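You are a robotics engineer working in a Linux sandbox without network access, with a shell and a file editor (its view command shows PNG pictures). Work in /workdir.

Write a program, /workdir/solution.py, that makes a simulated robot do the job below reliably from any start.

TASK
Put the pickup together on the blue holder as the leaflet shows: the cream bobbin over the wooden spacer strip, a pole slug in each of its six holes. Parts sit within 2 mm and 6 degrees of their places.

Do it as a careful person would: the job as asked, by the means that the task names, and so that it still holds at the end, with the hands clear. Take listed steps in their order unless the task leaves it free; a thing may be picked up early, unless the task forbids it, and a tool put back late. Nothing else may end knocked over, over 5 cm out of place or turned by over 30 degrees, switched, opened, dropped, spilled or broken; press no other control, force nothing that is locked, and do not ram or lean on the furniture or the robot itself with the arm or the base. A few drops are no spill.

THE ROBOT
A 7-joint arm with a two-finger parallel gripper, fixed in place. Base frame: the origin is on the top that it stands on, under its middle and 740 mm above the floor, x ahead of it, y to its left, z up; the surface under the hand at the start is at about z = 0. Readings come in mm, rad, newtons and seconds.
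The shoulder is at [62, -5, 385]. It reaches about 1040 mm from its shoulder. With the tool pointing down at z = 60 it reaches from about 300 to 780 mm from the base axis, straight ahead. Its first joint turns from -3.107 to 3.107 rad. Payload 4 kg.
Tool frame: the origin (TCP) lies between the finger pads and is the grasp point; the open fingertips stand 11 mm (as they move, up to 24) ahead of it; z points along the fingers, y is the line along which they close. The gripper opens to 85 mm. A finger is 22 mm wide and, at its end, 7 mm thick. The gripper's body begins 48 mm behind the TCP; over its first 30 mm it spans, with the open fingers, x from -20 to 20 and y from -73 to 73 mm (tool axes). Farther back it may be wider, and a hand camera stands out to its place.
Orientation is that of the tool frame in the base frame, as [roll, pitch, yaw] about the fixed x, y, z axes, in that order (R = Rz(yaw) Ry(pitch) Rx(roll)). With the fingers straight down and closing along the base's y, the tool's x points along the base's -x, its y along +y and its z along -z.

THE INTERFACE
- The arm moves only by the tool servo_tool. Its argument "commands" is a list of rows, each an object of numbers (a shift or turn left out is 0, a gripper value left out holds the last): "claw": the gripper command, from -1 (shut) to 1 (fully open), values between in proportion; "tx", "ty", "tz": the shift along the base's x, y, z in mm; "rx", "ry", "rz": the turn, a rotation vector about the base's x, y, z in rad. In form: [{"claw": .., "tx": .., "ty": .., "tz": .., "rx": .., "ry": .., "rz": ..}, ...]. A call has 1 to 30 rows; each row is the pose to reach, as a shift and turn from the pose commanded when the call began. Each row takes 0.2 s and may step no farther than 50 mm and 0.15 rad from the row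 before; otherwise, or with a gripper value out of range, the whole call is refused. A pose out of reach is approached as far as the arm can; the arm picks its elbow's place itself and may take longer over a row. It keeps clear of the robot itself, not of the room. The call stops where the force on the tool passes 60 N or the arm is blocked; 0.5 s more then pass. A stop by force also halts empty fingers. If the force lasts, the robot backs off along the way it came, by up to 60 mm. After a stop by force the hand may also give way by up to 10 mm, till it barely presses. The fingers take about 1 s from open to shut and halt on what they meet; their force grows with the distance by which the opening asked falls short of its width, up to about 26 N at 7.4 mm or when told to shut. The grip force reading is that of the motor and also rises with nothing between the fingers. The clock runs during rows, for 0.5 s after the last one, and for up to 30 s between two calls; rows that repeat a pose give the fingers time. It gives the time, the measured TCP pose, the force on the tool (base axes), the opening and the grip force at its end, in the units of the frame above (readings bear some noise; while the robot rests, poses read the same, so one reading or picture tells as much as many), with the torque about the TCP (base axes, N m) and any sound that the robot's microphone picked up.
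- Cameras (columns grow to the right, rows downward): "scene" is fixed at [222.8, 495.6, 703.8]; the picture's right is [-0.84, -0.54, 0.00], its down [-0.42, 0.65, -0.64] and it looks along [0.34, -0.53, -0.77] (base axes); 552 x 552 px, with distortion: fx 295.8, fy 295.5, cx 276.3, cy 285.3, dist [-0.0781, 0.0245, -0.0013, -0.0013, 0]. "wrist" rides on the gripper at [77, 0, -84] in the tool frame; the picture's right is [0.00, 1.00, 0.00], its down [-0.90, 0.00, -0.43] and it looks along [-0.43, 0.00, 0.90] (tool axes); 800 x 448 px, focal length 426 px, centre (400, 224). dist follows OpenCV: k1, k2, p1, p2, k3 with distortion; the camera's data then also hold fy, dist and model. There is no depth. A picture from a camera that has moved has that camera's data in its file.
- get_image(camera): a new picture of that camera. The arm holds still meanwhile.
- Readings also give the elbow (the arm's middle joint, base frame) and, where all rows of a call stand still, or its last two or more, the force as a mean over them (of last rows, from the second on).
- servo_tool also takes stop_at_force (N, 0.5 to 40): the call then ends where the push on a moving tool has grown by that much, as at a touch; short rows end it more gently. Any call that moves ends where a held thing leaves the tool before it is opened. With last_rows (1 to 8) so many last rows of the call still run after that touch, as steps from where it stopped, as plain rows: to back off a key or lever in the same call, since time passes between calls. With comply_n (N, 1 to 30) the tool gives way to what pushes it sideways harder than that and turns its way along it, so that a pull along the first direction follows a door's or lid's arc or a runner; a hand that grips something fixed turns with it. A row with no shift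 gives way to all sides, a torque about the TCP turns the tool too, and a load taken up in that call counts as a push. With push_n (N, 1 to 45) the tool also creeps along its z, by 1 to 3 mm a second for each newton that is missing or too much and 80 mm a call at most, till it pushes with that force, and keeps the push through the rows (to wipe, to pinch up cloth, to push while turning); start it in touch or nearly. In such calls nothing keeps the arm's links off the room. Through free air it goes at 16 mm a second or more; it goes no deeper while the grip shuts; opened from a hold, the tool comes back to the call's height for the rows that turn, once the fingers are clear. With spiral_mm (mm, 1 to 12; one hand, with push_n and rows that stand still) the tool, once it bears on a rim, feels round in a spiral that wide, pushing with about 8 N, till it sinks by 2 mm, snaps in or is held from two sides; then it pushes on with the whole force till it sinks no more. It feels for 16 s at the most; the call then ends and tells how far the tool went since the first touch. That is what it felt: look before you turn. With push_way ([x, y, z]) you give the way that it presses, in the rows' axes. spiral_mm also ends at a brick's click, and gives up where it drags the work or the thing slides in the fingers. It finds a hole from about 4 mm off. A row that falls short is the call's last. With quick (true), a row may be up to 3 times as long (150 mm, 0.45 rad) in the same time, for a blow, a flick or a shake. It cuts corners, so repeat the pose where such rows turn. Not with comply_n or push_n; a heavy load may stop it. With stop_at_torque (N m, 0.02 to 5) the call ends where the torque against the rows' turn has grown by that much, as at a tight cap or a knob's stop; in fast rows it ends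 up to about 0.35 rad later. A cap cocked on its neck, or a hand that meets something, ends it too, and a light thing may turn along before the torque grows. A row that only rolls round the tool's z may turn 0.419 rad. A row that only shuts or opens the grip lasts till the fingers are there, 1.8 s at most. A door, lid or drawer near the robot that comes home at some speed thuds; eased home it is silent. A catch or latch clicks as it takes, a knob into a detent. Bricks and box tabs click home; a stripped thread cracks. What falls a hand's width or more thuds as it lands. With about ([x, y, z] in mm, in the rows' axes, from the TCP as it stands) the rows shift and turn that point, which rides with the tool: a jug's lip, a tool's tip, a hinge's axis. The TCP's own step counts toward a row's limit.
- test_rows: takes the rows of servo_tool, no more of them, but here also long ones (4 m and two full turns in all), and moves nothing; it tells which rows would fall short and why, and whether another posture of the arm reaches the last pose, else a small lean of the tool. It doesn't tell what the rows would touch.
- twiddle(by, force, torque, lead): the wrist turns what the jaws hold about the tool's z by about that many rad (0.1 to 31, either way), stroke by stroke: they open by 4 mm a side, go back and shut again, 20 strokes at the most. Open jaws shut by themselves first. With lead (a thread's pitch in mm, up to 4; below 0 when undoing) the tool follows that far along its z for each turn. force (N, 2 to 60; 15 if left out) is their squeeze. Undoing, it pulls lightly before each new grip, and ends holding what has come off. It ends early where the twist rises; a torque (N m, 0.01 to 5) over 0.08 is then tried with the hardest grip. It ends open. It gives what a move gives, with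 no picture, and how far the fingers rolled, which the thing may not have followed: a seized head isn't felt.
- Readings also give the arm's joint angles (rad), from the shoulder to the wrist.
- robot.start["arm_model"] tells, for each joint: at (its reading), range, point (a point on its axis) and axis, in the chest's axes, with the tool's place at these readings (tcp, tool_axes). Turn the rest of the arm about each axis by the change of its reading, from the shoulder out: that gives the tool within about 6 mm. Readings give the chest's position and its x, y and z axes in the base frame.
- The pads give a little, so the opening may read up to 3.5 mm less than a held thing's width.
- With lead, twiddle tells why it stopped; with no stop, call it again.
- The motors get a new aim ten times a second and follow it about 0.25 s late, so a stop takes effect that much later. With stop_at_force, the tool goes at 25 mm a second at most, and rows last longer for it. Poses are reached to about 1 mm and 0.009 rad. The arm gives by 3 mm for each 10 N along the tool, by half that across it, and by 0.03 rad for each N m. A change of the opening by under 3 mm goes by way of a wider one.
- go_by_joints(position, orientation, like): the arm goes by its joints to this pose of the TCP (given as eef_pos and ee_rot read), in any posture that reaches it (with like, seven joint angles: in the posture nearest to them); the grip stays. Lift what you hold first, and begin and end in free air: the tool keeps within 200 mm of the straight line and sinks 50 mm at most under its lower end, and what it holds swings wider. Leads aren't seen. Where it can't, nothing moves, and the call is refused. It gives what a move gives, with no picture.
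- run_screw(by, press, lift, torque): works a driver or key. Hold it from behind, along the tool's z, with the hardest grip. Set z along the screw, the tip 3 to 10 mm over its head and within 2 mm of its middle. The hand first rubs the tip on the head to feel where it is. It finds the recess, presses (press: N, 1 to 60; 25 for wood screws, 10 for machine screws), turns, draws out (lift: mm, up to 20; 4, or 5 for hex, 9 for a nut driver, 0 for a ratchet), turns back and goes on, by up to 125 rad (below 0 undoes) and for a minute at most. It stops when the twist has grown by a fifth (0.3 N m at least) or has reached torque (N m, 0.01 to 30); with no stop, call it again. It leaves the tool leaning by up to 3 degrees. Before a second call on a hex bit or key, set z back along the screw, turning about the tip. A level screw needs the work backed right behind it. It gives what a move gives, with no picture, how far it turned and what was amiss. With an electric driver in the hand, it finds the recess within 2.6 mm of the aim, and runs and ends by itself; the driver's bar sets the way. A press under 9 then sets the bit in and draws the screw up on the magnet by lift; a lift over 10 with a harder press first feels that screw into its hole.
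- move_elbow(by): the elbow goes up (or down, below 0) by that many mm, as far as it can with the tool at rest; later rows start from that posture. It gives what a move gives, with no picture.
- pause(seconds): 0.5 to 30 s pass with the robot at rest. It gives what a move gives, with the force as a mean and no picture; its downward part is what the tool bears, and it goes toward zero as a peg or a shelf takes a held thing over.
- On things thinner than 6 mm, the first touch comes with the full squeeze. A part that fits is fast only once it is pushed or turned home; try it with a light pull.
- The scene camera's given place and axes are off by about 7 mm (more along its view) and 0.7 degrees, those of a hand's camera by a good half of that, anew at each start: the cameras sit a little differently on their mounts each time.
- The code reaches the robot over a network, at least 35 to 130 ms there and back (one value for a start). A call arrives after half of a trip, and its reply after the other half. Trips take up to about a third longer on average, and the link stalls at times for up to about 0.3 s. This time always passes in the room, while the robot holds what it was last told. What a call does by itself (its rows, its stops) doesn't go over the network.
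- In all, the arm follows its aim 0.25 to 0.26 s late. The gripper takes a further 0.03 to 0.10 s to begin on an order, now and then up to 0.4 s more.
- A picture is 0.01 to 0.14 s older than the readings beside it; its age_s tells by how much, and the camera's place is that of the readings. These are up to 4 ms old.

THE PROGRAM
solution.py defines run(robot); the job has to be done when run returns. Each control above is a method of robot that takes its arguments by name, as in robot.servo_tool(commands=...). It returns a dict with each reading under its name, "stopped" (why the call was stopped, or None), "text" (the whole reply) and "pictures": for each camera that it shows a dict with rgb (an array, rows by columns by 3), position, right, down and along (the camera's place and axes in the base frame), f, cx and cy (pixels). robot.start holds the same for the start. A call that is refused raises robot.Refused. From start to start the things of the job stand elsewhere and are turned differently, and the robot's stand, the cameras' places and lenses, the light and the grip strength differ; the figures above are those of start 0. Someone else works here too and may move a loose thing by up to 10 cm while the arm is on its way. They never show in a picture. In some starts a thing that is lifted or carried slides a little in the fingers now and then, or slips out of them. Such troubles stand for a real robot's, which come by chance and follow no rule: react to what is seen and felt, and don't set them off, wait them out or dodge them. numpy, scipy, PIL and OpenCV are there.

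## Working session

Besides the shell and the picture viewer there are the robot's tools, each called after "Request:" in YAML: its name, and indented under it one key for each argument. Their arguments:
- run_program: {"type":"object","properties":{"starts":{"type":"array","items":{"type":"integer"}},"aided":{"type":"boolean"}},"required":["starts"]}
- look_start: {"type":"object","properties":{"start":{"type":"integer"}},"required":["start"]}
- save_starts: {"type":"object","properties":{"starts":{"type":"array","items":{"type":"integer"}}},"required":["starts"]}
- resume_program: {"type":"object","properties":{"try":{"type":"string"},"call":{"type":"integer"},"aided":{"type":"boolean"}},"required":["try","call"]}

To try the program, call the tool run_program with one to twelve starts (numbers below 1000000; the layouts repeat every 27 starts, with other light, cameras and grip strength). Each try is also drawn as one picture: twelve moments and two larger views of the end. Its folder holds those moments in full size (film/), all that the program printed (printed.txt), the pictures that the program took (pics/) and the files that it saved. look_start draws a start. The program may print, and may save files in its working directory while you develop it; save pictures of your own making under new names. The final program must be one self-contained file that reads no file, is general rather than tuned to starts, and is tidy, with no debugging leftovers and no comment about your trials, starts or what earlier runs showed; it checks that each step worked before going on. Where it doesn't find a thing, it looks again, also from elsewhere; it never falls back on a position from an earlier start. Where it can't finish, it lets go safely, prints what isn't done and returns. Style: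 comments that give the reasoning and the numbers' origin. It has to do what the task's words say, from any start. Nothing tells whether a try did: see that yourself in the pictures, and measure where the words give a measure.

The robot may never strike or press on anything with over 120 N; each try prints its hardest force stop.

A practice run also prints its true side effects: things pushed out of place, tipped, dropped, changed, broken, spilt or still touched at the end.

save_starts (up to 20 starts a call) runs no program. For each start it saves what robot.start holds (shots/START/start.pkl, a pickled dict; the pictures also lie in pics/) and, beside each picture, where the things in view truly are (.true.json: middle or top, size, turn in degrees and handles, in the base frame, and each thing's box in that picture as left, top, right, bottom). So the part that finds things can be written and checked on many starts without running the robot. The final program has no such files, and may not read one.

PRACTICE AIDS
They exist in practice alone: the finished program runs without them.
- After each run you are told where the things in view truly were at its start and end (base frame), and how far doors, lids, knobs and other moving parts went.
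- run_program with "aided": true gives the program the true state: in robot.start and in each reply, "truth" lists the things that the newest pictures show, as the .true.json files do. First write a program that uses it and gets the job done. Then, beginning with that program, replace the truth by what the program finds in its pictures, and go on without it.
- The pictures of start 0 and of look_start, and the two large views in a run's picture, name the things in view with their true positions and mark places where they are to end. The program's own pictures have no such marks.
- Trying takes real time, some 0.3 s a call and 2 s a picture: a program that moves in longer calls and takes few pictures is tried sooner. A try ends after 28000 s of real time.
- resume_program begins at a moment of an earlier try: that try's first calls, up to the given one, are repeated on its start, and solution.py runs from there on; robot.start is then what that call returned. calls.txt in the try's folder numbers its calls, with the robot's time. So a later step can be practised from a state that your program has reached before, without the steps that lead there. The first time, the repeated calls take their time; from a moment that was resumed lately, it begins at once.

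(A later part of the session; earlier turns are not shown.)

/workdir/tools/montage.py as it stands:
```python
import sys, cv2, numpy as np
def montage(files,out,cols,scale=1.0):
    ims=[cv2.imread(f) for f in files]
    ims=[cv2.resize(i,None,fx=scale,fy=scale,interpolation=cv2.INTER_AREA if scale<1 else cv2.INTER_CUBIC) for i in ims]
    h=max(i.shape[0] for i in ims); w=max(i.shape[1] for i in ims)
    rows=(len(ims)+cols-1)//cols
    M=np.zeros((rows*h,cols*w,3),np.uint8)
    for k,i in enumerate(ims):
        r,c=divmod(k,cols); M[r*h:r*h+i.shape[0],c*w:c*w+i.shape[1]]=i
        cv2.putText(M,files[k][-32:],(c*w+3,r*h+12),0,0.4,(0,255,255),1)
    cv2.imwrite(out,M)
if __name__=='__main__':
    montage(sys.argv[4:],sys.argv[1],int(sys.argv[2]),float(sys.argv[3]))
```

View /tmp/m1.png

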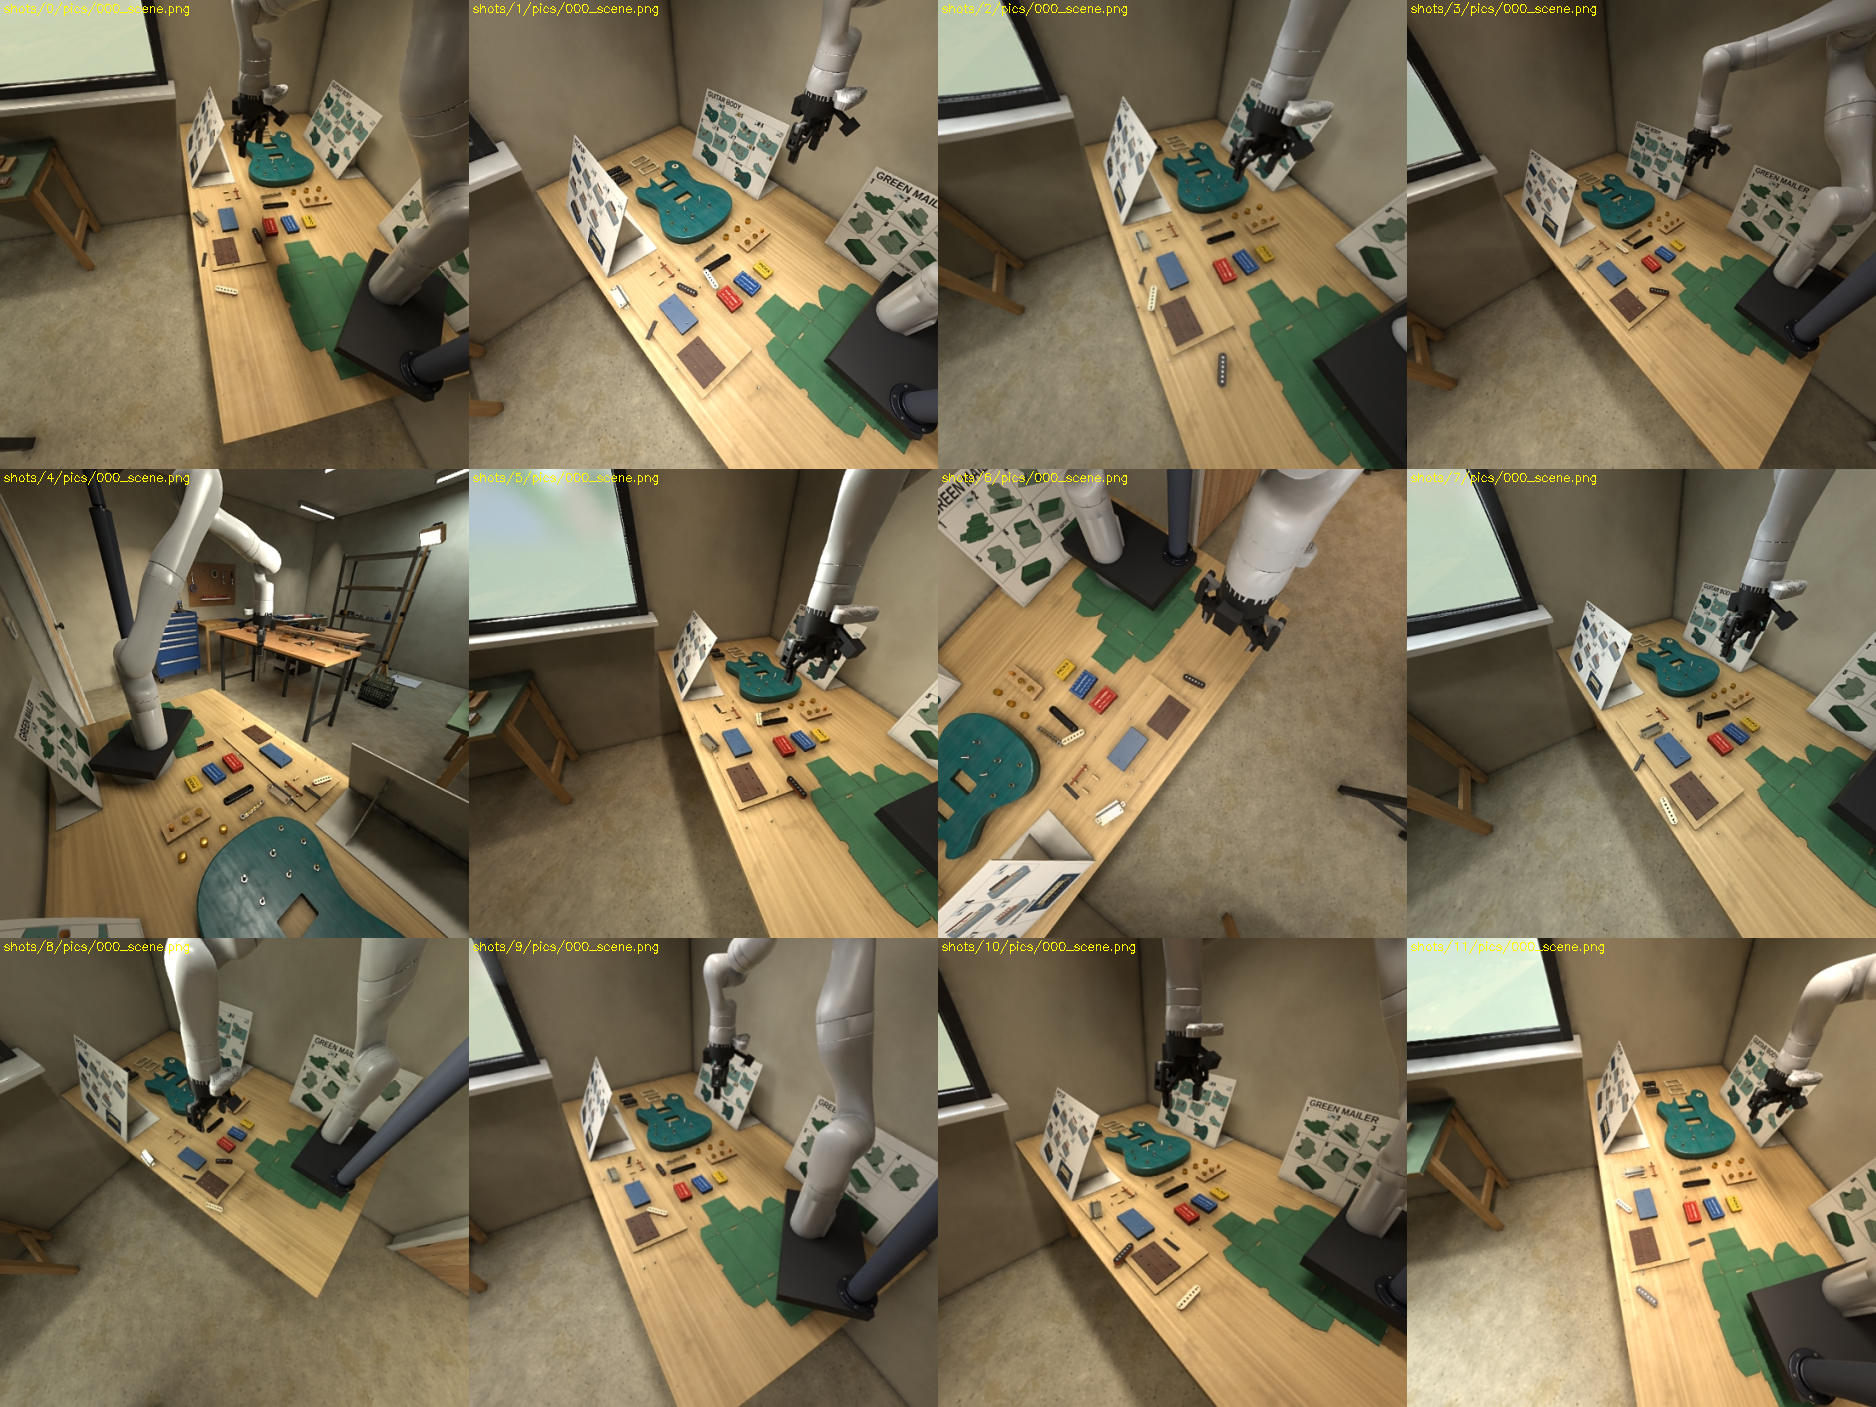

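```bash
cd /workdir; cat > tools/devlib.py <<'E'
import numpy as np, cv2, time, json, pickle
from scipy.spatial.transform import Rotation as Rot
def pose(r):
    return np.array(r['eef_pos'],float), Rot.from_euler('xyz',r['ee_rot']).as_matrix()
def down(yaw):
    return Rot.from_euler('z',yaw).as_matrix()@np.diag([-1.,1,-1])
CAMP=np.array([77,0,-84.]); CAMR=np.array([[0,1,0],[-0.9027,0,-0.4303],[-0.4303,0,0.9027]]).T
def look(cam,tgt,up=(0,0,1)):
    a=np.array(tgt,float)-cam; a/=np.linalg.norm(a)
    r=np.cross(a,up); r/=np.linalg.norm(r); d=np.cross(a,r)
    R=np.array([r,d,a]).T@CAMR.T
    return np.array(cam)-R@CAMP,R
class Dev:
    def __init__(s,robot):
        s.r=robot; s.last=robot.start; s.p,s.R=pose(robot.start)
    def go(s,p,R=None,step=40,**k):
        R=s.R if R is None else R
        p=np.array(p,float)
        rv=Rot.from_matrix(R@s.R.T).as_rotvec(); d=p-s.p
        n=int(max(1,np.ceil(np.linalg.norm(d)/step),np.ceil(np.linalg.norm(rv)/0.14)))
        claw=k.pop('claw',None)
        rows=[dict(zip(('tx','ty','tz','rx','ry','rz'),map(float,np.r_[d,rv]*(i+1)/n))) for i in range(n)]
        if claw is not None:
            for w in rows: w['claw']=claw
        s.last=s.r.servo_tool(commands=rows,**k)
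        s.p,s.R=p,R
        if s.last['stopped']: print('STOP',s.last['stopped']); s.p,s.R=pose(s.last)
        return s.last
E
cat tools/devlib.py > solution.py; cat >> solution.py <<'E'
def run(robot):
    D=Dev(robot)
    print(robot.start.keys())
    r=D.go([450,150,300]); print(r['text']); print(r.keys(), r['pictures'].keys())
    for cam,tgt,up in (([760,230,260],[774,-131,120],(0,0,-1)),([800,130,230],[740,-90,120],(0,0,-1)),([850,80,230],[810,-160,120],(0,0,-1))):
        p,R=look(np.array(cam,float),tgt,up)
        print(p,Rot.from_matrix(R).as_euler('xyz'))
        try:
            r=robot.go_by_joints(position=p.tolist(),orientation=Rot.from_matrix(R).as_euler('xyz').tolist())
            print(r['text'])
            r=robot.get_image(camera='wrist')
            print(r['text'])
        except robot.Refused as e: print('refused',e)
E
```

```text
(no output)
```

Request:
run_program:
  starts: [4]
  aided: true

```text
start 4: the program ran to its end; ended at 2 s after 4 calls; force stops 0; side effects: none; picture: runs/004_start4/film.png
truly, at the start (base frame, mm): pickup baseplate middle [484.0, -71.0, 11.0], turned 140.0 degrees; bar magnet middle [579.0, -61.0, 16.0], turned -34.0 degrees; spacer strip middle [524.0, -56.0, 19.0], turned 135.0 degrees; black bobbin middle [203.0, 111.0, 8.0], turned -132.0 degrees; cream bobbin middle [619.0, -11.0, 15.0], turned -152.0 degrees; pole slug middle [327.0, 326.0, 7.0], turned -22.0 degrees; pole slug middle [619.0, 97.0, 7.0], turned 42.0 degrees; pole slug middle [332.0, 90.0, 2.0], turned 138.0 degrees; pole slug middle [577.0, 26.0, 16.0], turned -167.0 degrees; pole slug middle [506.0, 162.0, 16.0], turned 80.0 degrees; pole slug middle [475.0, 247.0, 7.0], turned -134.0 degrees; pickup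 holder middle [470.0, 89.0, 20.0], turned 135.0 degrees; pickup parts board middle [470.0, 89.0, 9.0], turned 135.0 degrees; green mailer left front ear middle [150.0, 193.0, 2.0], turned to -0.0 degrees (shut 90.0, open 0.0); green mailer front wall middle [78.0, 286.0, 2.0], turned to 0.0 degrees (shut 90.0, open 0.0)
truly, at the end (base frame, mm): pickup baseplate middle [484.0, -71.0, 11.0], turned 140.0 degrees; bar magnet middle [579.0, -61.0, 16.0], turned -34.0 degrees; spacer strip middle [524.0, -56.0, 19.0], turned 135.0 degrees; black bobbin middle [203.0, 111.0, 8.0], turned -132.0 degrees; cream bobbin middle [619.0, -11.0, 15.0], turned -152.0 degrees; pole slug middle [619.0, 97.0, 7.0], turned 42.0 degrees; pole slug middle [577.0, 26.0, 16.0], turned -167.0 degrees; pole slug middle [506.0, 162.0, 16.0], turned 80.0 degrees; pole slug middle [475.0, 247.0, 7.0], turned -134.0 degrees; pickup holder middle [470.0, 89.0, 20.0], turned 135.0 degrees; pickup parts board middle [470.0, 89.0, 9.0], turned 135.0 degrees; knob box middle [322.0, 32.0, 11.0], turned 131.0 degrees; string box middle [267.0, -23.0, 9.0], turned 138.0 degrees; tailpiece middle [361.0, -92.0, 7.0], turned 132.0 degrees; saddle bridge middle [405.0, -136.0, 7.0], turned 138.0 degrees; green mailer left front ear middle [150.0, 193.0, 2.0], turned to -0.0 degrees (shut 90.0, open 0.0)
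truly, parts that move: green mailer left front ear turns from 90 (shut) to 0 (open) degrees: -0 at the start, -0 to -0 on the way, -0 at the end; green mailer front wall turns from 90 (shut) to 0 (open) degrees: 0 at the start, 0 to 0 on the way, 0 at the end
dict_keys(['stopped', 'text', 'clock', 'eef_pos', 'ee_rot', 'wrist_force', 'ft_torque', 'width', 'gripper_force', 'joint angles', 'elbow', 'chest position', 'chest axes', 'truth', 'pictures', 'arm_model'])
clock: 2.0
eef_pos: [448.6, 150.4, 300.8]
ee_rot: [3.136, 0.0, -3.14]
wrist_force: [-0.1, 0.5, -0.1]
ft_torque: [-0.02, 0.02, -0.03]
width: 85.0
gripper_force: 0.0
joint angles: [0.26, 0.372, -0.14, 1.766, 0.054, 1.007, 2.724]
elbow: [206.9, 35.1, 778.2]
joints allow a turn about the tool's z of: [6.283, -1.396]
chest position: [0.0, -0.2, 384.7]
chest axes: [[1.0, 0.0, 0.0], [0.0, 1.0, 0.0], [0.0, 0.0, 1.0]]
dict_keys(['stopped', 'text', 'clock', 'eef_pos', 'ee_rot', 'wrist_force', 'ft_torque', 'width', 'gripper_force', 'joint angles', 'elbow', "joints allow a turn about the tool's z of", 'chest position', 'chest axes', 'truth', 'pictures']) dict_keys([])
[764.40429372 116.43214059 251.73724829] [3.14159265 0.75627532 1.60955807]
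refused it found no way there; nothing moved
[770.36411108  21.33507396 212.70903426] [3.14159265 0.67652323 1.30454428]
refused it found no way there; nothing moved
[831.41820002 -31.49079986 215.5138751 ] [3.14159265 0.70138068 1.40564765]
refused it found no way there; nothing moved
```

```bash
cd /workdir; cat tools/devlib.py > solution.py; cat >> solution.py <<'E'
def run(robot):
    D=Dev(robot)
    r=D.go([600,120,320],down(np.radians(-70)))
    for p,yaw in (([720,40,290],-135),([745,-10,240],-135),([745,-30,200],-120),([700,40,160],-125)):
        r=D.go(p,down(np.radians(yaw)))
        print(r['eef_pos'],r['joint angles'])
        r=robot.get_image(camera='wrist')
    D.go([600,120,220],down(np.radians(-45)))
    for p,yaw in (([470,89,70],-45),([470,89,70],45),([500,-60,70],45),([600,-30,60],45),([250,111,60],45),([380,170,70],45)):
        r=D.go(p,down(np.radians(yaw)))
        r=robot.get_image(camera='wrist')
E
```

```text
(no output)
```

Request:
run_program:
  starts: [4]
  aided: true

```text
start 4: the program ran to its end; ended at 23 s after 22 calls; force stops 0; side effects: none; picture: runs/005_start4/film.png
truly, at the start (base frame, mm): pickup baseplate middle [484.0, -71.0, 11.0], turned 140.0 degrees; bar magnet middle [579.0, -61.0, 16.0], turned -34.0 degrees; spacer strip middle [524.0, -56.0, 19.0], turned 135.0 degrees; black bobbin middle [203.0, 111.0, 8.0], turned -132.0 degrees; cream bobbin middle [619.0, -11.0, 15.0], turned -152.0 degrees; pole slug middle [327.0, 326.0, 7.0], turned -22.0 degrees; pole slug middle [619.0, 97.0, 7.0], turned 42.0 degrees; pole slug middle [332.0, 90.0, 2.0], turned 138.0 degrees; pole slug middle [577.0, 26.0, 16.0], turned -167.0 degrees; pole slug middle [506.0, 162.0, 16.0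], turned 80.0 degrees; pole slug middle [475.0, 247.0, 7.0], turned -134.0 degrees; pickup holder middle [470.0, 89.0, 20.0], turned 135.0 degrees; pickup parts board middle [470.0, 89.0, 9.0], turned 135.0 degrees; green mailer left front ear middle [150.0, 193.0, 2.0], turned to -0.0 degrees (shut 90.0, open 0.0); green mailer front wall middle [78.0, 286.0, 2.0], turned to 0.0 degrees (shut 90.0, open 0.0)
truly, at the end (base frame, mm): pickup baseplate middle [484.0, -71.0, 11.0], turned 140.0 degrees; bar magnet middle [579.0, -61.0, 16.0], turned -34.0 degrees; spacer strip middle [524.0, -56.0, 19.0], turned 135.0 degrees; black bobbin middle [203.0, 111.0, 8.0], turned -132.0 degrees; cream bobbin middle [619.0, -11.0, 15.0], turned -152.0 degrees; pole slug middle [327.0, 326.0, 7.0], turned -22.0 degrees; pole slug middle [619.0, 97.0, 7.0], turned 42.0 degrees; pole slug middle [506.0, 162.0, 16.0], turned 80.0 degrees; pole slug middle [475.0, 247.0, 7.0], turned -134.0 degrees; pickup holder middle [470.0, 89.0, 20.0], turned 135.0 degrees; pickup parts board middle [470.0, 89.0, 9.0], turned 135.0 degrees; knob box middle [322.0, 32.0, 11.0], turned 131.0 degrees; string box middle [267.0, -23.0, 9.0], turned 138.0 degrees; tailpiece middle [361.0, -92.0, 7.0], turned 132.0 degrees; green mailer left front ear middle [150.0, 193.0, 2.0], turned to -0.0 degrees (shut 90.0, open 0.0); green mailer left inner wall middle [134.0, 82.0, 2.0], turned to 0.0 degrees (shut 90.0, open 0.0)
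truly, parts that move: green mailer left front ear turns from 90 (shut) to 0 (open) degrees: -0 at the start, -0 to -0 on the way, -0 at the end; green mailer front wall turns from 90 (shut) to 0 (open) degrees: 0 at the start, 0 to 0 on the way, 0 at the end; green mailer left inner wall turns from 90 (shut) to 0 (open) degrees: 0 at the start, 0 to 0 on the way, 0 at the end; green mailer left wall top turns from 90 (shut) to 0 (open) degrees: -0 at the start, -0 to -0 on the way, -0 at the end; green mailer left outer wall turns from 90 (shut) to 0 (open) degrees: -0 at the start, -0 to -0 on the way, -0 at the end
[719.8, 39.7, 290.4] [0.171, 0.983, 0.391, 0.672, -0.323, 1.529, 0.853]
[745.1, -10.5, 240.5] [0.075, 1.096, 0.372, 0.583, -0.332, 1.501, 0.916]
[745.3, -30.8, 200.5] [0.042, 1.121, 0.321, 0.651, -0.293, 1.401, 1.201]
[699.7, 40.1, 161.1] [0.208, 1.026, 0.356, 1.018, -0.333, 1.148, 1.086]
```

```bash
cd /workdir; ls runs/005_start4 runs/005_start4/pics; python3 tools/montage.py /tmp/m1.png 2 1 $(ls runs/005_start4/pics/*wrist.png | sed -n 2,5p)
```

```text
runs/005_start4:
calls.txt
film
film.png
pics
printed.txt
solution.py

runs/005_start4/pics:
000_scene.json
000_scene.png
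000_wrist.json
000_wrist.png
003_wrist.json
003_wrist.png
006_wrist.json
006_wrist.png
008_wrist.json
008_wrist.png
010_wrist.json
010_wrist.png
014_wrist.json
014_wrist.png
016_wrist.json
016_wrist.png
018_wrist.json
018_wrist.png
021_wrist.json
021_wrist.png
023_wrist.json
023_wrist.png
025_wrist.json
025_wrist.png
```

View /tmp/m1.png

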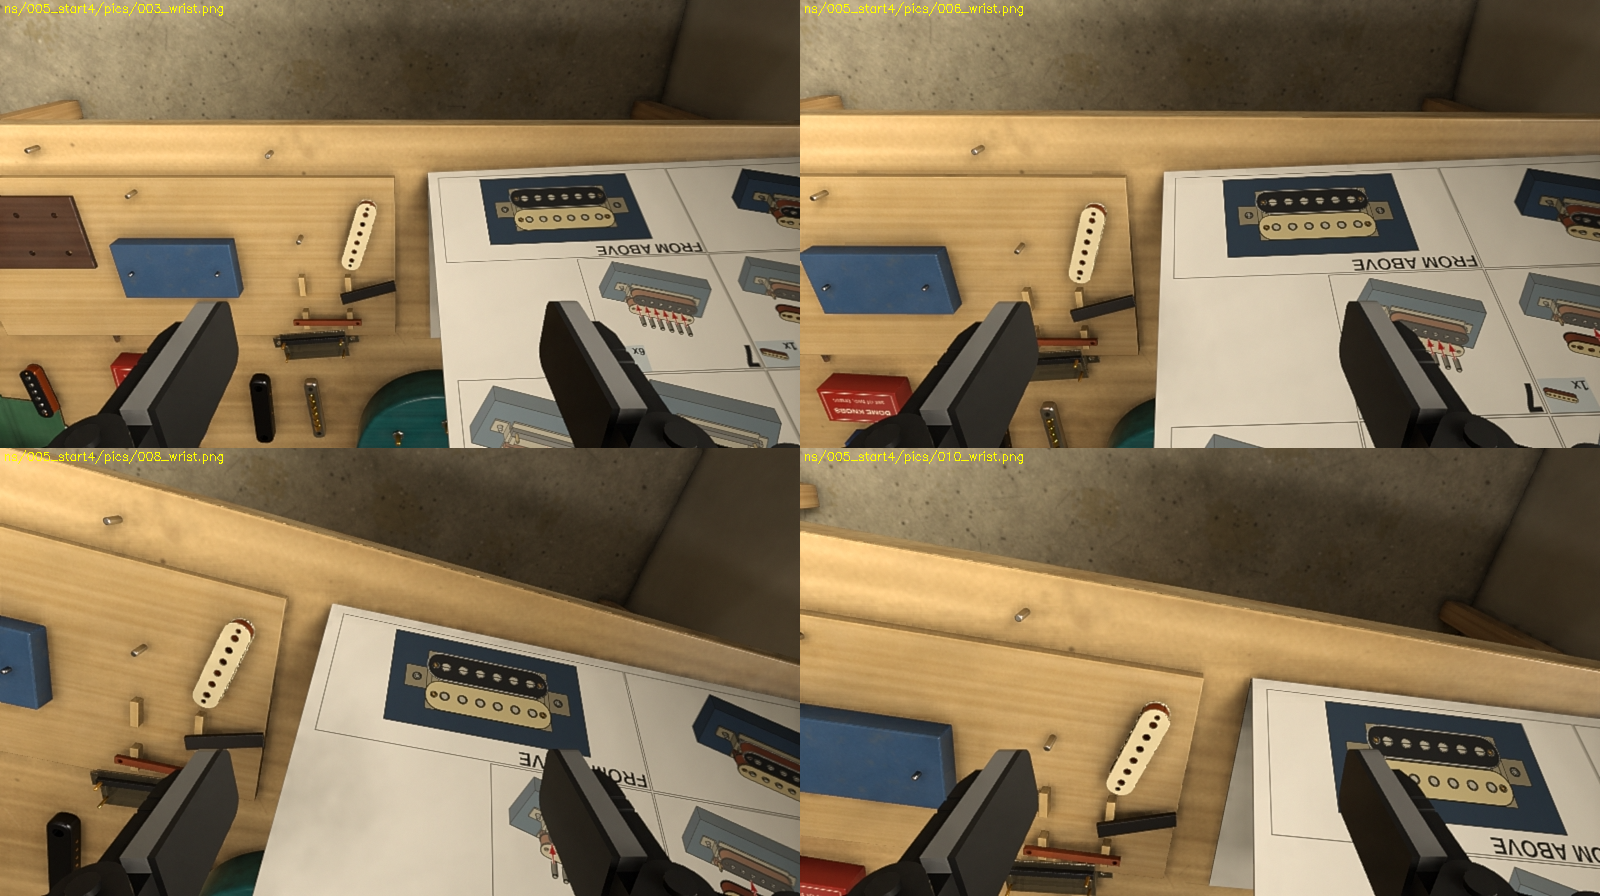

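```bash
cd /workdir; python3 tools/montage.py /tmp/m1.png 2 1 $(ls runs/005_start4/pics/*wrist.png | sed -n 6,11p)
cat tools/devlib.py > solution.py; cat >> solution.py <<'E'
def run(robot):
    D=Dev(robot)
    r=D.go([600,120,320],down(np.radians(-70)))
    for p,yaw,tilt in (([700,-30,340],-135,15),([730,-90,320],-135,20),([745,-120,300],-135,15),([700,-90,290],-135,20),([745,-60,260],-135,15)):
        R=down(np.radians(yaw))@Rot.from_euler('y',-np.radians(tilt)*0).as_matrix()
        r=D.go(p,R)
        print(r['eef_pos'],r['joint angles'])
        r=robot.get_image(camera='wrist')
    r=D.go([700,-30,340],down(np.radians(-45)))
    for p,yaw in (([740,-60,320],-45),([750,-100,290],-45),([750,-100,290],0),([745,-20,270],-45)):
        r=D.go(p,down(np.radians(yaw)))
        r=robot.get_image(camera='wrist')
E
```

```text
(no output)
```

View /tmp/m1.png

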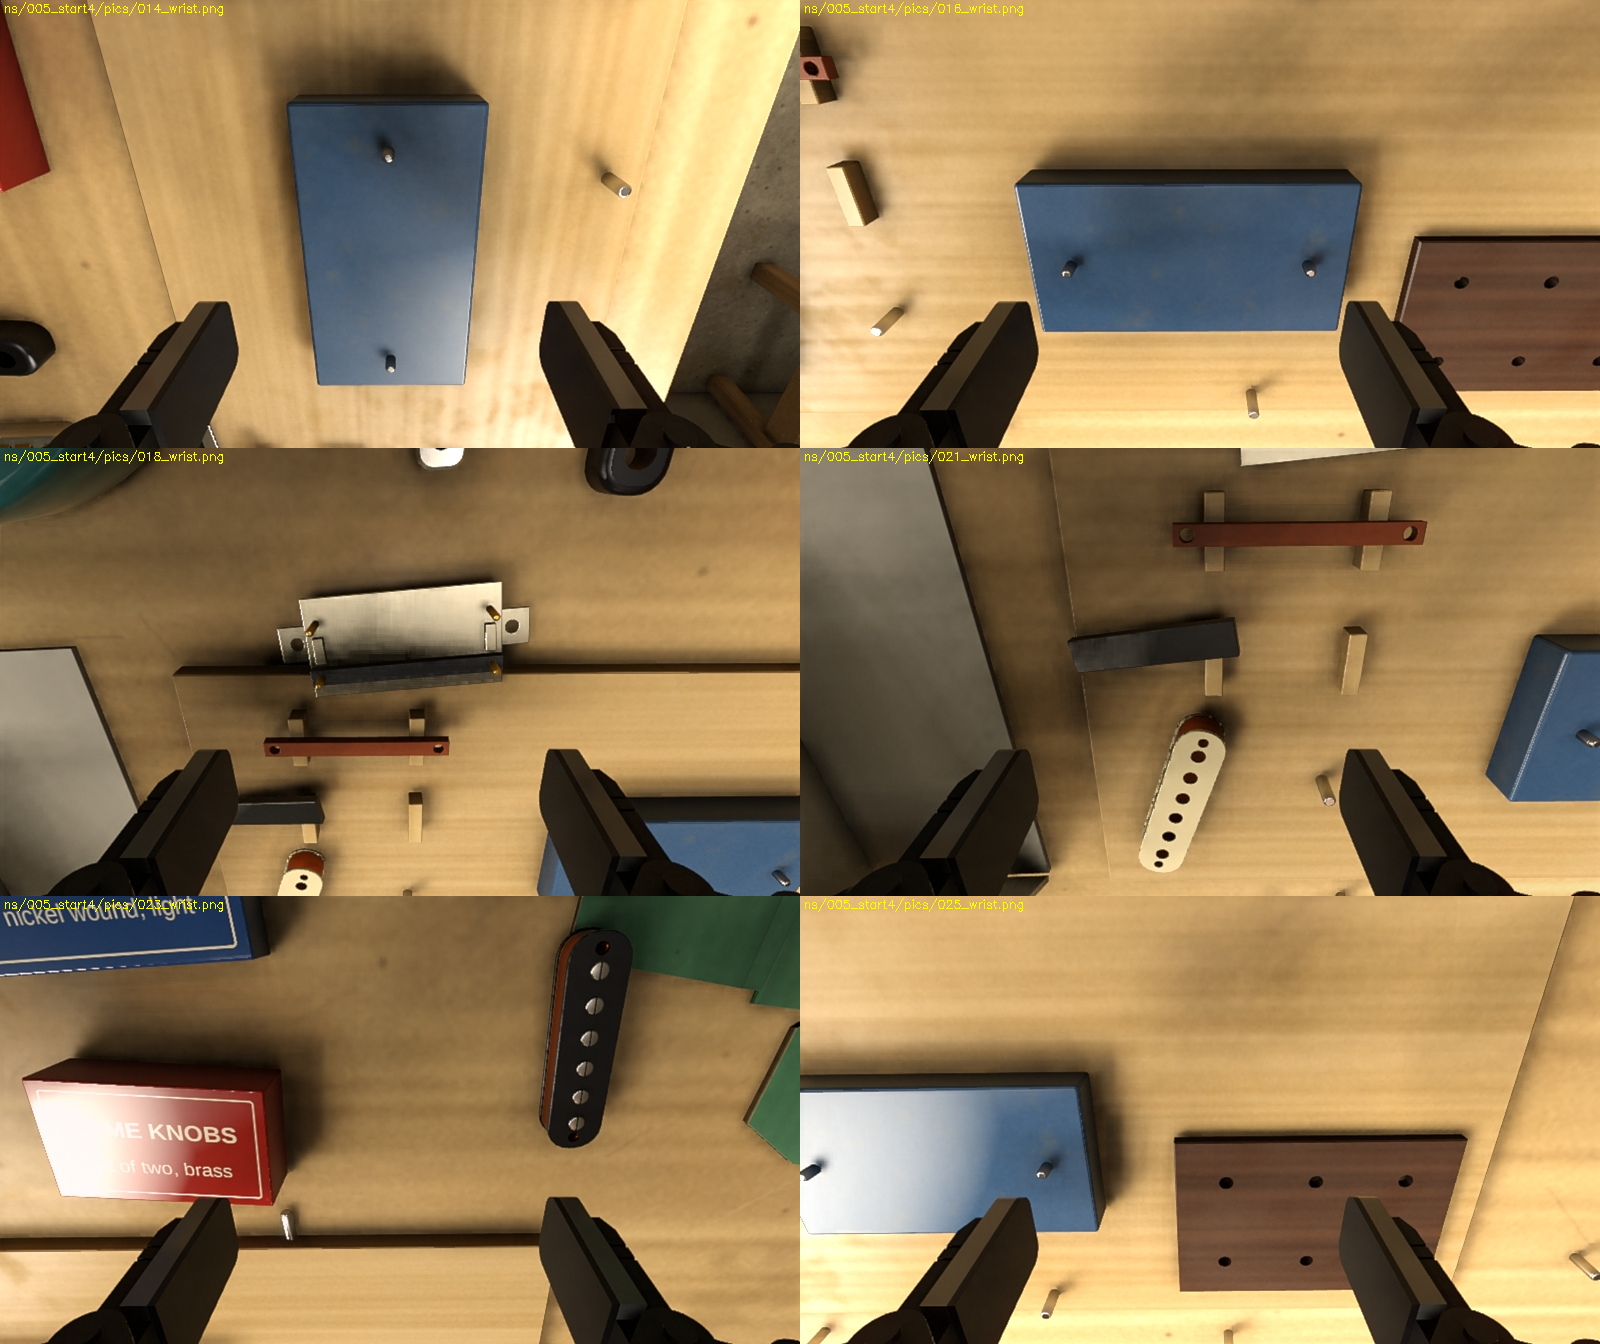

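Request:
run_program:
  starts: [4]

```text
start 4: the program ran to its end; ended at 20 s after 20 calls; force stops 0; side effects: none; picture: runs/006_start4/film.png
truly, at the start (base frame, mm): pickup baseplate middle [484.0, -71.0, 11.0], turned 140.0 degrees; bar magnet middle [579.0, -61.0, 16.0], turned -34.0 degrees; spacer strip middle [524.0, -56.0, 19.0], turned 135.0 degrees; black bobbin middle [203.0, 111.0, 8.0], turned -132.0 degrees; cream bobbin middle [619.0, -11.0, 15.0], turned -152.0 degrees; pole slug middle [327.0, 326.0, 7.0], turned -22.0 degrees; pole slug middle [619.0, 97.0, 7.0], turned 42.0 degrees; pole slug middle [332.0, 90.0, 2.0], turned 138.0 degrees; pole slug middle [577.0, 26.0, 16.0], turned -167.0 degrees; pole slug middle [506.0, 162.0, 16.0], turned 80.0 degrees; pole slug middle [475.0, 247.0, 7.0], turned -134.0 degrees; pickup holder middle [470.0, 89.0, 20.0], turned 135.0 degrees; pickup parts board middle [470.0, 89.0, 9.0], turned 135.0 degrees; green mailer left front ear middle [150.0, 193.0, 2.0], turned to -0.0 degrees (shut 90.0, open 0.0); green mailer front wall middle [78.0, 286.0, 2.0], turned to 0.0 degrees (shut 90.0, open 0.0)
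truly, at the end (base frame, mm): pickup baseplate middle [484.0, -71.0, 11.0], turned 140.0 degrees; bar magnet middle [579.0, -61.0, 16.0], turned -34.0 degrees; spacer strip middle [524.0, -56.0, 19.0], turned 135.0 degrees; black bobbin middle [203.0, 111.0, 8.0], turned -132.0 degrees; cream bobbin middle [619.0, -11.0, 15.0], turned -152.0 degrees; leaflet middle [797.0, -227.0, 133.0], turned 138.0 degrees; pickup holder middle [470.0, 89.0, 20.0], turned 135.0 degrees; pickup parts board middle [470.0, 89.0, 9.0], turned 135.0 degrees; saddle bridge middle [405.0, -136.0, 7.0], turned 138.0 degrees
truly, parts that move: green mailer left front ear turns from 90 (shut) to 0 (open) degrees: -0 at the start, -0 to -0 on the way, -0 at the end; green mailer front wall turns from 90 (shut) to 0 (open) degrees: 0 at the start, 0 to 0 on the way, 0 at the end
[699.8, -30.7, 341.4] [0.075, 0.895, 0.407, 0.693, -0.316, 1.593, 0.96]
[729.7, -89.7, 320.5] [-0.061, 1.044, 0.384, 0.433, -0.335, 1.693, 1.005]
[744.9, -121.2, 301.3] [-0.141, 1.166, 0.374, 0.211, -0.351, 1.778, 1.002]
[699.7, -87.9, 290.9] [0.003, 0.927, 0.414, 0.799, -0.328, 1.464, 1.073]
[743.3, -58.7, 260.9] [0.005, 1.091, 0.398, 0.529, -0.349, 1.559, 0.974]
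```

```bash
cd /workdir; python3 - <<'E'
import cv2,glob
fs=sorted(glob.glob('runs/006_start4/pics/*wrist.png'))[1:]
print(fs)
E
python3 tools/montage.py /tmp/m1.png 3 0.7 $(ls runs/006_start4/pics/*wrist.png | sed -n 2,10p); grep -h leaflet -A0 runs/006_start4/pics/*.json | head -1
```

```text
['runs/006_start4/pics/003_wrist.png', 'runs/006_start4/pics/006_wrist.png', 'runs/006_start4/pics/008_wrist.png', 'runs/006_start4/pics/010_wrist.png', 'runs/006_start4/pics/012_wrist.png', 'runs/006_start4/pics/016_wrist.png', 'runs/006_start4/pics/018_wrist.png', 'runs/006_start4/pics/020_wrist.png', 'runs/006_start4/pics/023_wrist.png']
```

View /tmp/m1.png

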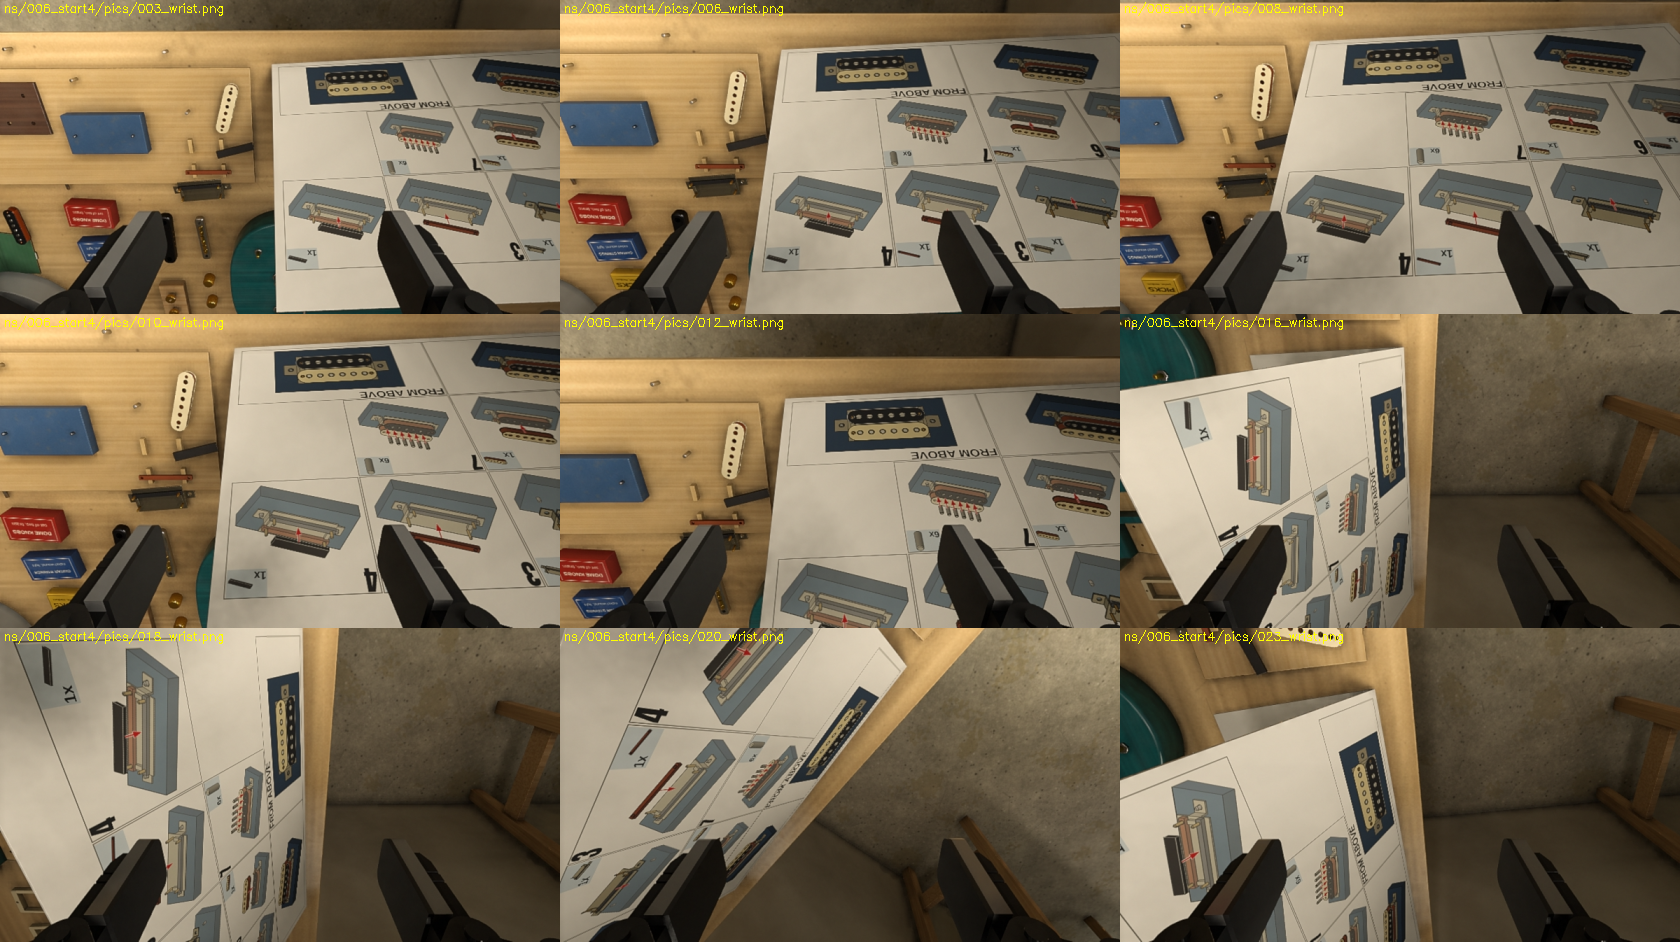

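```bash
cd /workdir; python3 - <<'E'
import cv2,numpy as np
a=cv2.imread('runs/006_start4/pics/008_wrist.png')[50:420,200:800]
a=cv2.resize(cv2.rotate(a,cv2.ROTATE_180),None,fx=2.6,fy=3.0,interpolation=cv2.INTER_CUBIC)
cv2.imwrite('/tmp/m1.png',a)
E
python3 - <<'E'
import json,glob
for f in sorted(glob.glob('/workdir/shots/*/pics/*.true.json')):
    for t in json.load(open(f))['things']:
        if 'leaflet' in t['name']: print(f,t)
E
```

```text
(no output)
```

View /tmp/m1.png

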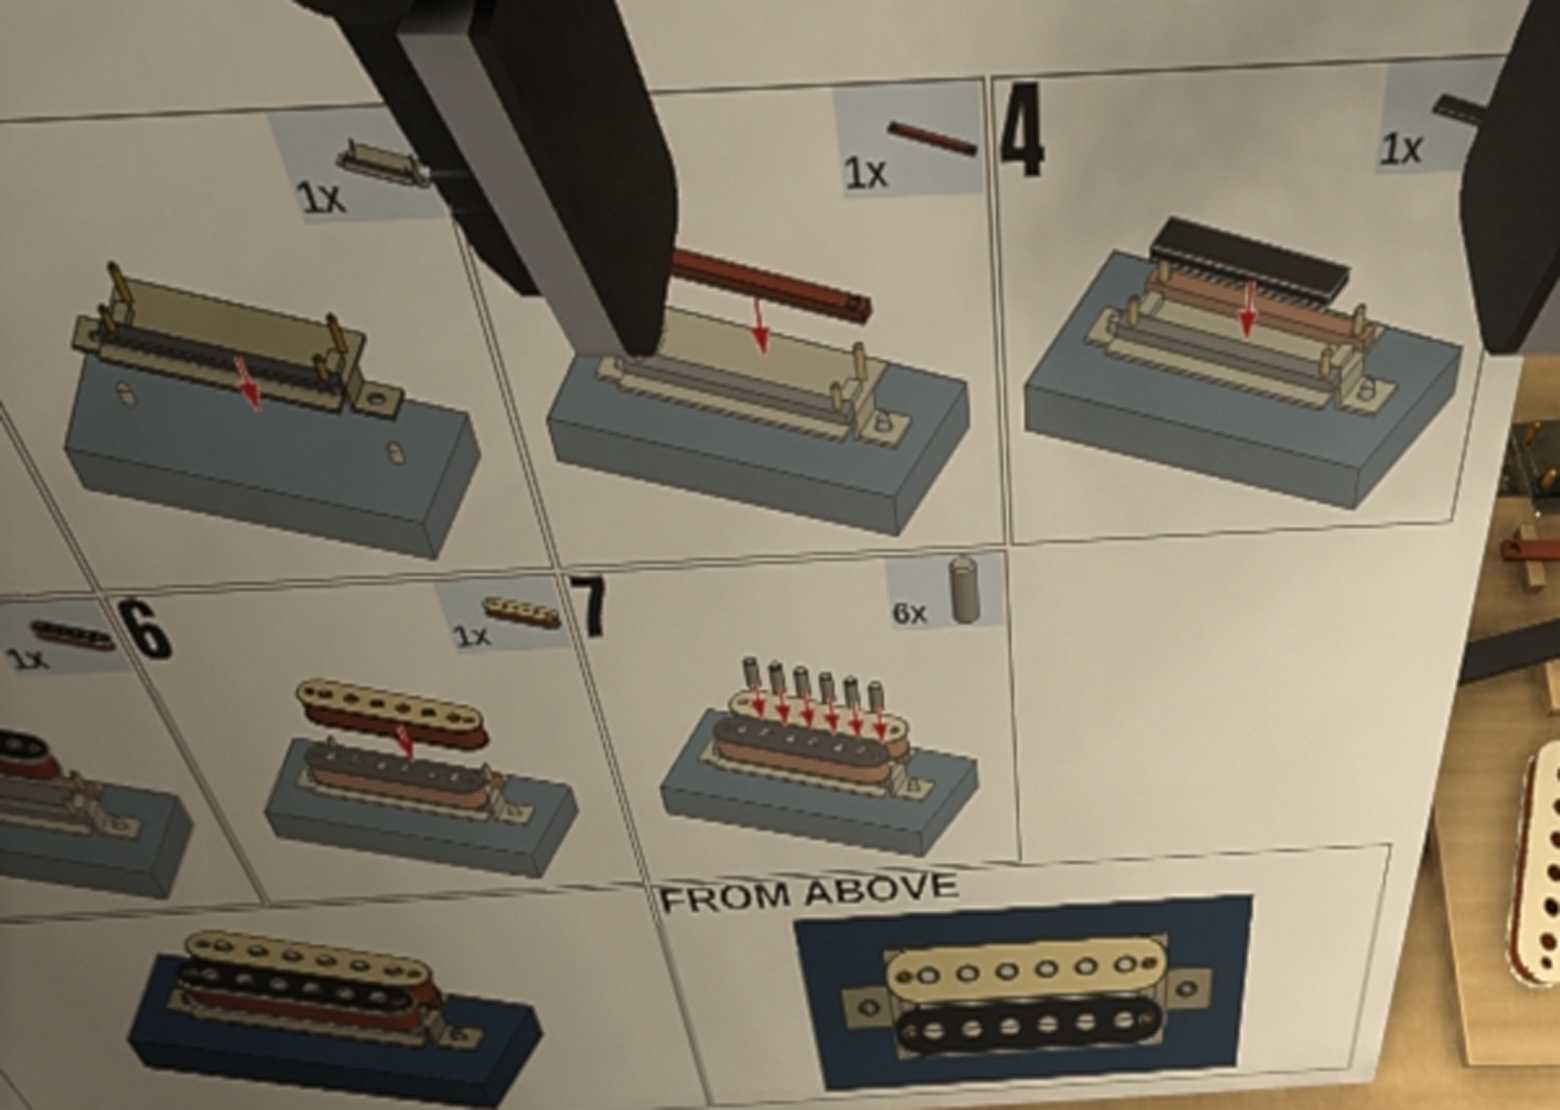

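Request:
run_program:
  starts: [5]
  aided: true

```text
start 5: the program crashed; ended at 4 s after 4 calls; force stops 0; side effects: none; picture: runs/007_start5/film.png
truly, at the start (base frame, mm): pickup baseplate middle [503.0, 480.0, 20.0], turned 16.0 degrees; bar magnet middle [666.0, 386.0, 11.0], turned -174.0 degrees; spacer strip middle [610.0, 331.0, 19.0], turned -180.0 degrees; black bobbin middle [262.0, 308.0, 15.0], turned 5.0 degrees; cream bobbin middle [554.0, 260.0, 6.0], turned 155.0 degrees; pole slug middle [433.0, 477.0, 16.0], turned 175.0 degrees; pole slug middle [692.0, 305.0, 7.0], turned -105.0 degrees; knob box middle [405.0, 250.0, 11.0], turned 176.0 degrees; pickup holder middle [470.0, 395.0, 20.0], turned -180.0 degrees; string box middle [405.0, 172.0, 9.0], turned -177.0 degrees; pickup parts board middle [470.0, 395.0, 9.0], turned -180.0 degrees; green mailer left inner wall middle [296.0, 175.0, 2.0], turned to -0.0 degrees (shut 90.0, open 0.0); green mailer left front ear middle [217.0, 256.0, 2.0], turned to -0.0 degrees (shut 90.0, open 0.0); green mailer left wall top middle [263.0, 175.0, 2.0], turned to -0.0 degrees (shut 90.0, open 0.0); tailpiece middle [526.0, 204.0, 7.0], turned 174.0 degrees; green mailer left outer wall middle [229.0, 175.0, 2.0], turned to -0.0 degrees (shut 90.0, open 0.0)
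truly, at the end (base frame, mm): pickup baseplate middle [503.0, 480.0, 20.0], turned 16.0 degrees; spacer strip middle [610.0, 331.0, 19.0], turned -180.0 degrees; black bobbin middle [262.0, 308.0, 15.0], turned 5.0 degrees; cream bobbin middle [554.0, 260.0, 6.0], turned 155.0 degrees; pole slug middle [433.0, 477.0, 16.0], turned 175.0 degrees; pole slug middle [646.0, 496.0, 7.0], turned 128.0 degrees; pickup holder middle [470.0, 395.0, 20.0], turned -180.0 degrees; pickup parts board middle [470.0, 395.0, 9.0], turned -180.0 degrees; knob box middle [405.0, 250.0, 11.0], turned 176.0 degrees; tailpiece middle [526.0, 204.0, 7.0], turned 174.0 degrees; saddle bridge middle [583.0, 190.0, 7.0], turned -177.0 degrees; string box middle [405.0, 172.0, 9.0], turned -177.0 degrees; green mailer left front ear middle [217.0, 256.0, 2.0], turned to -0.0 degrees (shut 90.0, open 0.0); green mailer left inner wall middle [296.0, 175.0, 2.0], turned to -0.0 degrees (shut 90.0, open 0.0); dome knob middle [583.0, 90.0, 9.0], turned -180.0 degrees; pick tin middle [405.0, 96.0, 9.0], turned 178.0 degrees
truly, parts that move: green mailer left inner wall turns from 90 (shut) to 0 (open) degrees: -0 at the start, -0 to -0 on the way, -0 at the end; green mailer left front ear turns from 90 (shut) to 0 (open) degrees: -0 at the start, -0 to -0 on the way, -0 at the end; green mailer left wall top turns from 90 (shut) to 0 (open) degrees: -0 at the start, -0 to -0 on the way, -0 at the end; green mailer left outer wall turns from 90 (shut) to 0 (open) degrees: -0 at the start, -0 to -0 on the way, -0 at the end
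Traceback (most recent call last):
  File "solution.py", line 46, in run
    shot(tag,tgt,yaw,0,d)
    ~~~~^^^^^^^^^^^^^^^^^
  File "solution.py", line 40, in shot
    print(tag,yaw,pitch,np.round(p,1),r['eef_pos'],np.round(Rot.from_matrix(pose(r)[1]@R.T).as_rotvec(),4),r['joint angles'][6])
                                      ~^^^^^^^^^^^
KeyError: 'eef_pos'
```

```bash
cd /workdir; ls runs/*start5
```

```text
calls.txt
film
film.png
pics
printed.txt
solution.py
```

```bash
cd /workdir; python3 - <<'E'
s=open('solution.py').read()
s=s.replace("""        r=robot.get_image(camera='wrist')
        print(tag""","""        g=robot.get_image(camera='wrist')
        if not log: print(g['text'],g.keys(),{k:v for k,v in g['pictures']['wrist'].items() if k!='rgb'})
        r=dict(r); r['pictures']=g['pictures']; r['truth']=g.get('truth')
        print(tag""")
s=s.replace("""        D.go(D.p,claw=c)
        r=dict(robot.get_image(camera='wrist')); r['tag']='finger'""","""        r=dict(D.go(D.p,claw=c))
        r['pictures']=robot.get_image(camera='wrist')['pictures']; r['tag']='finger'""")
open('solution.py','w').write(s)
E
```

```text
(no output)
```

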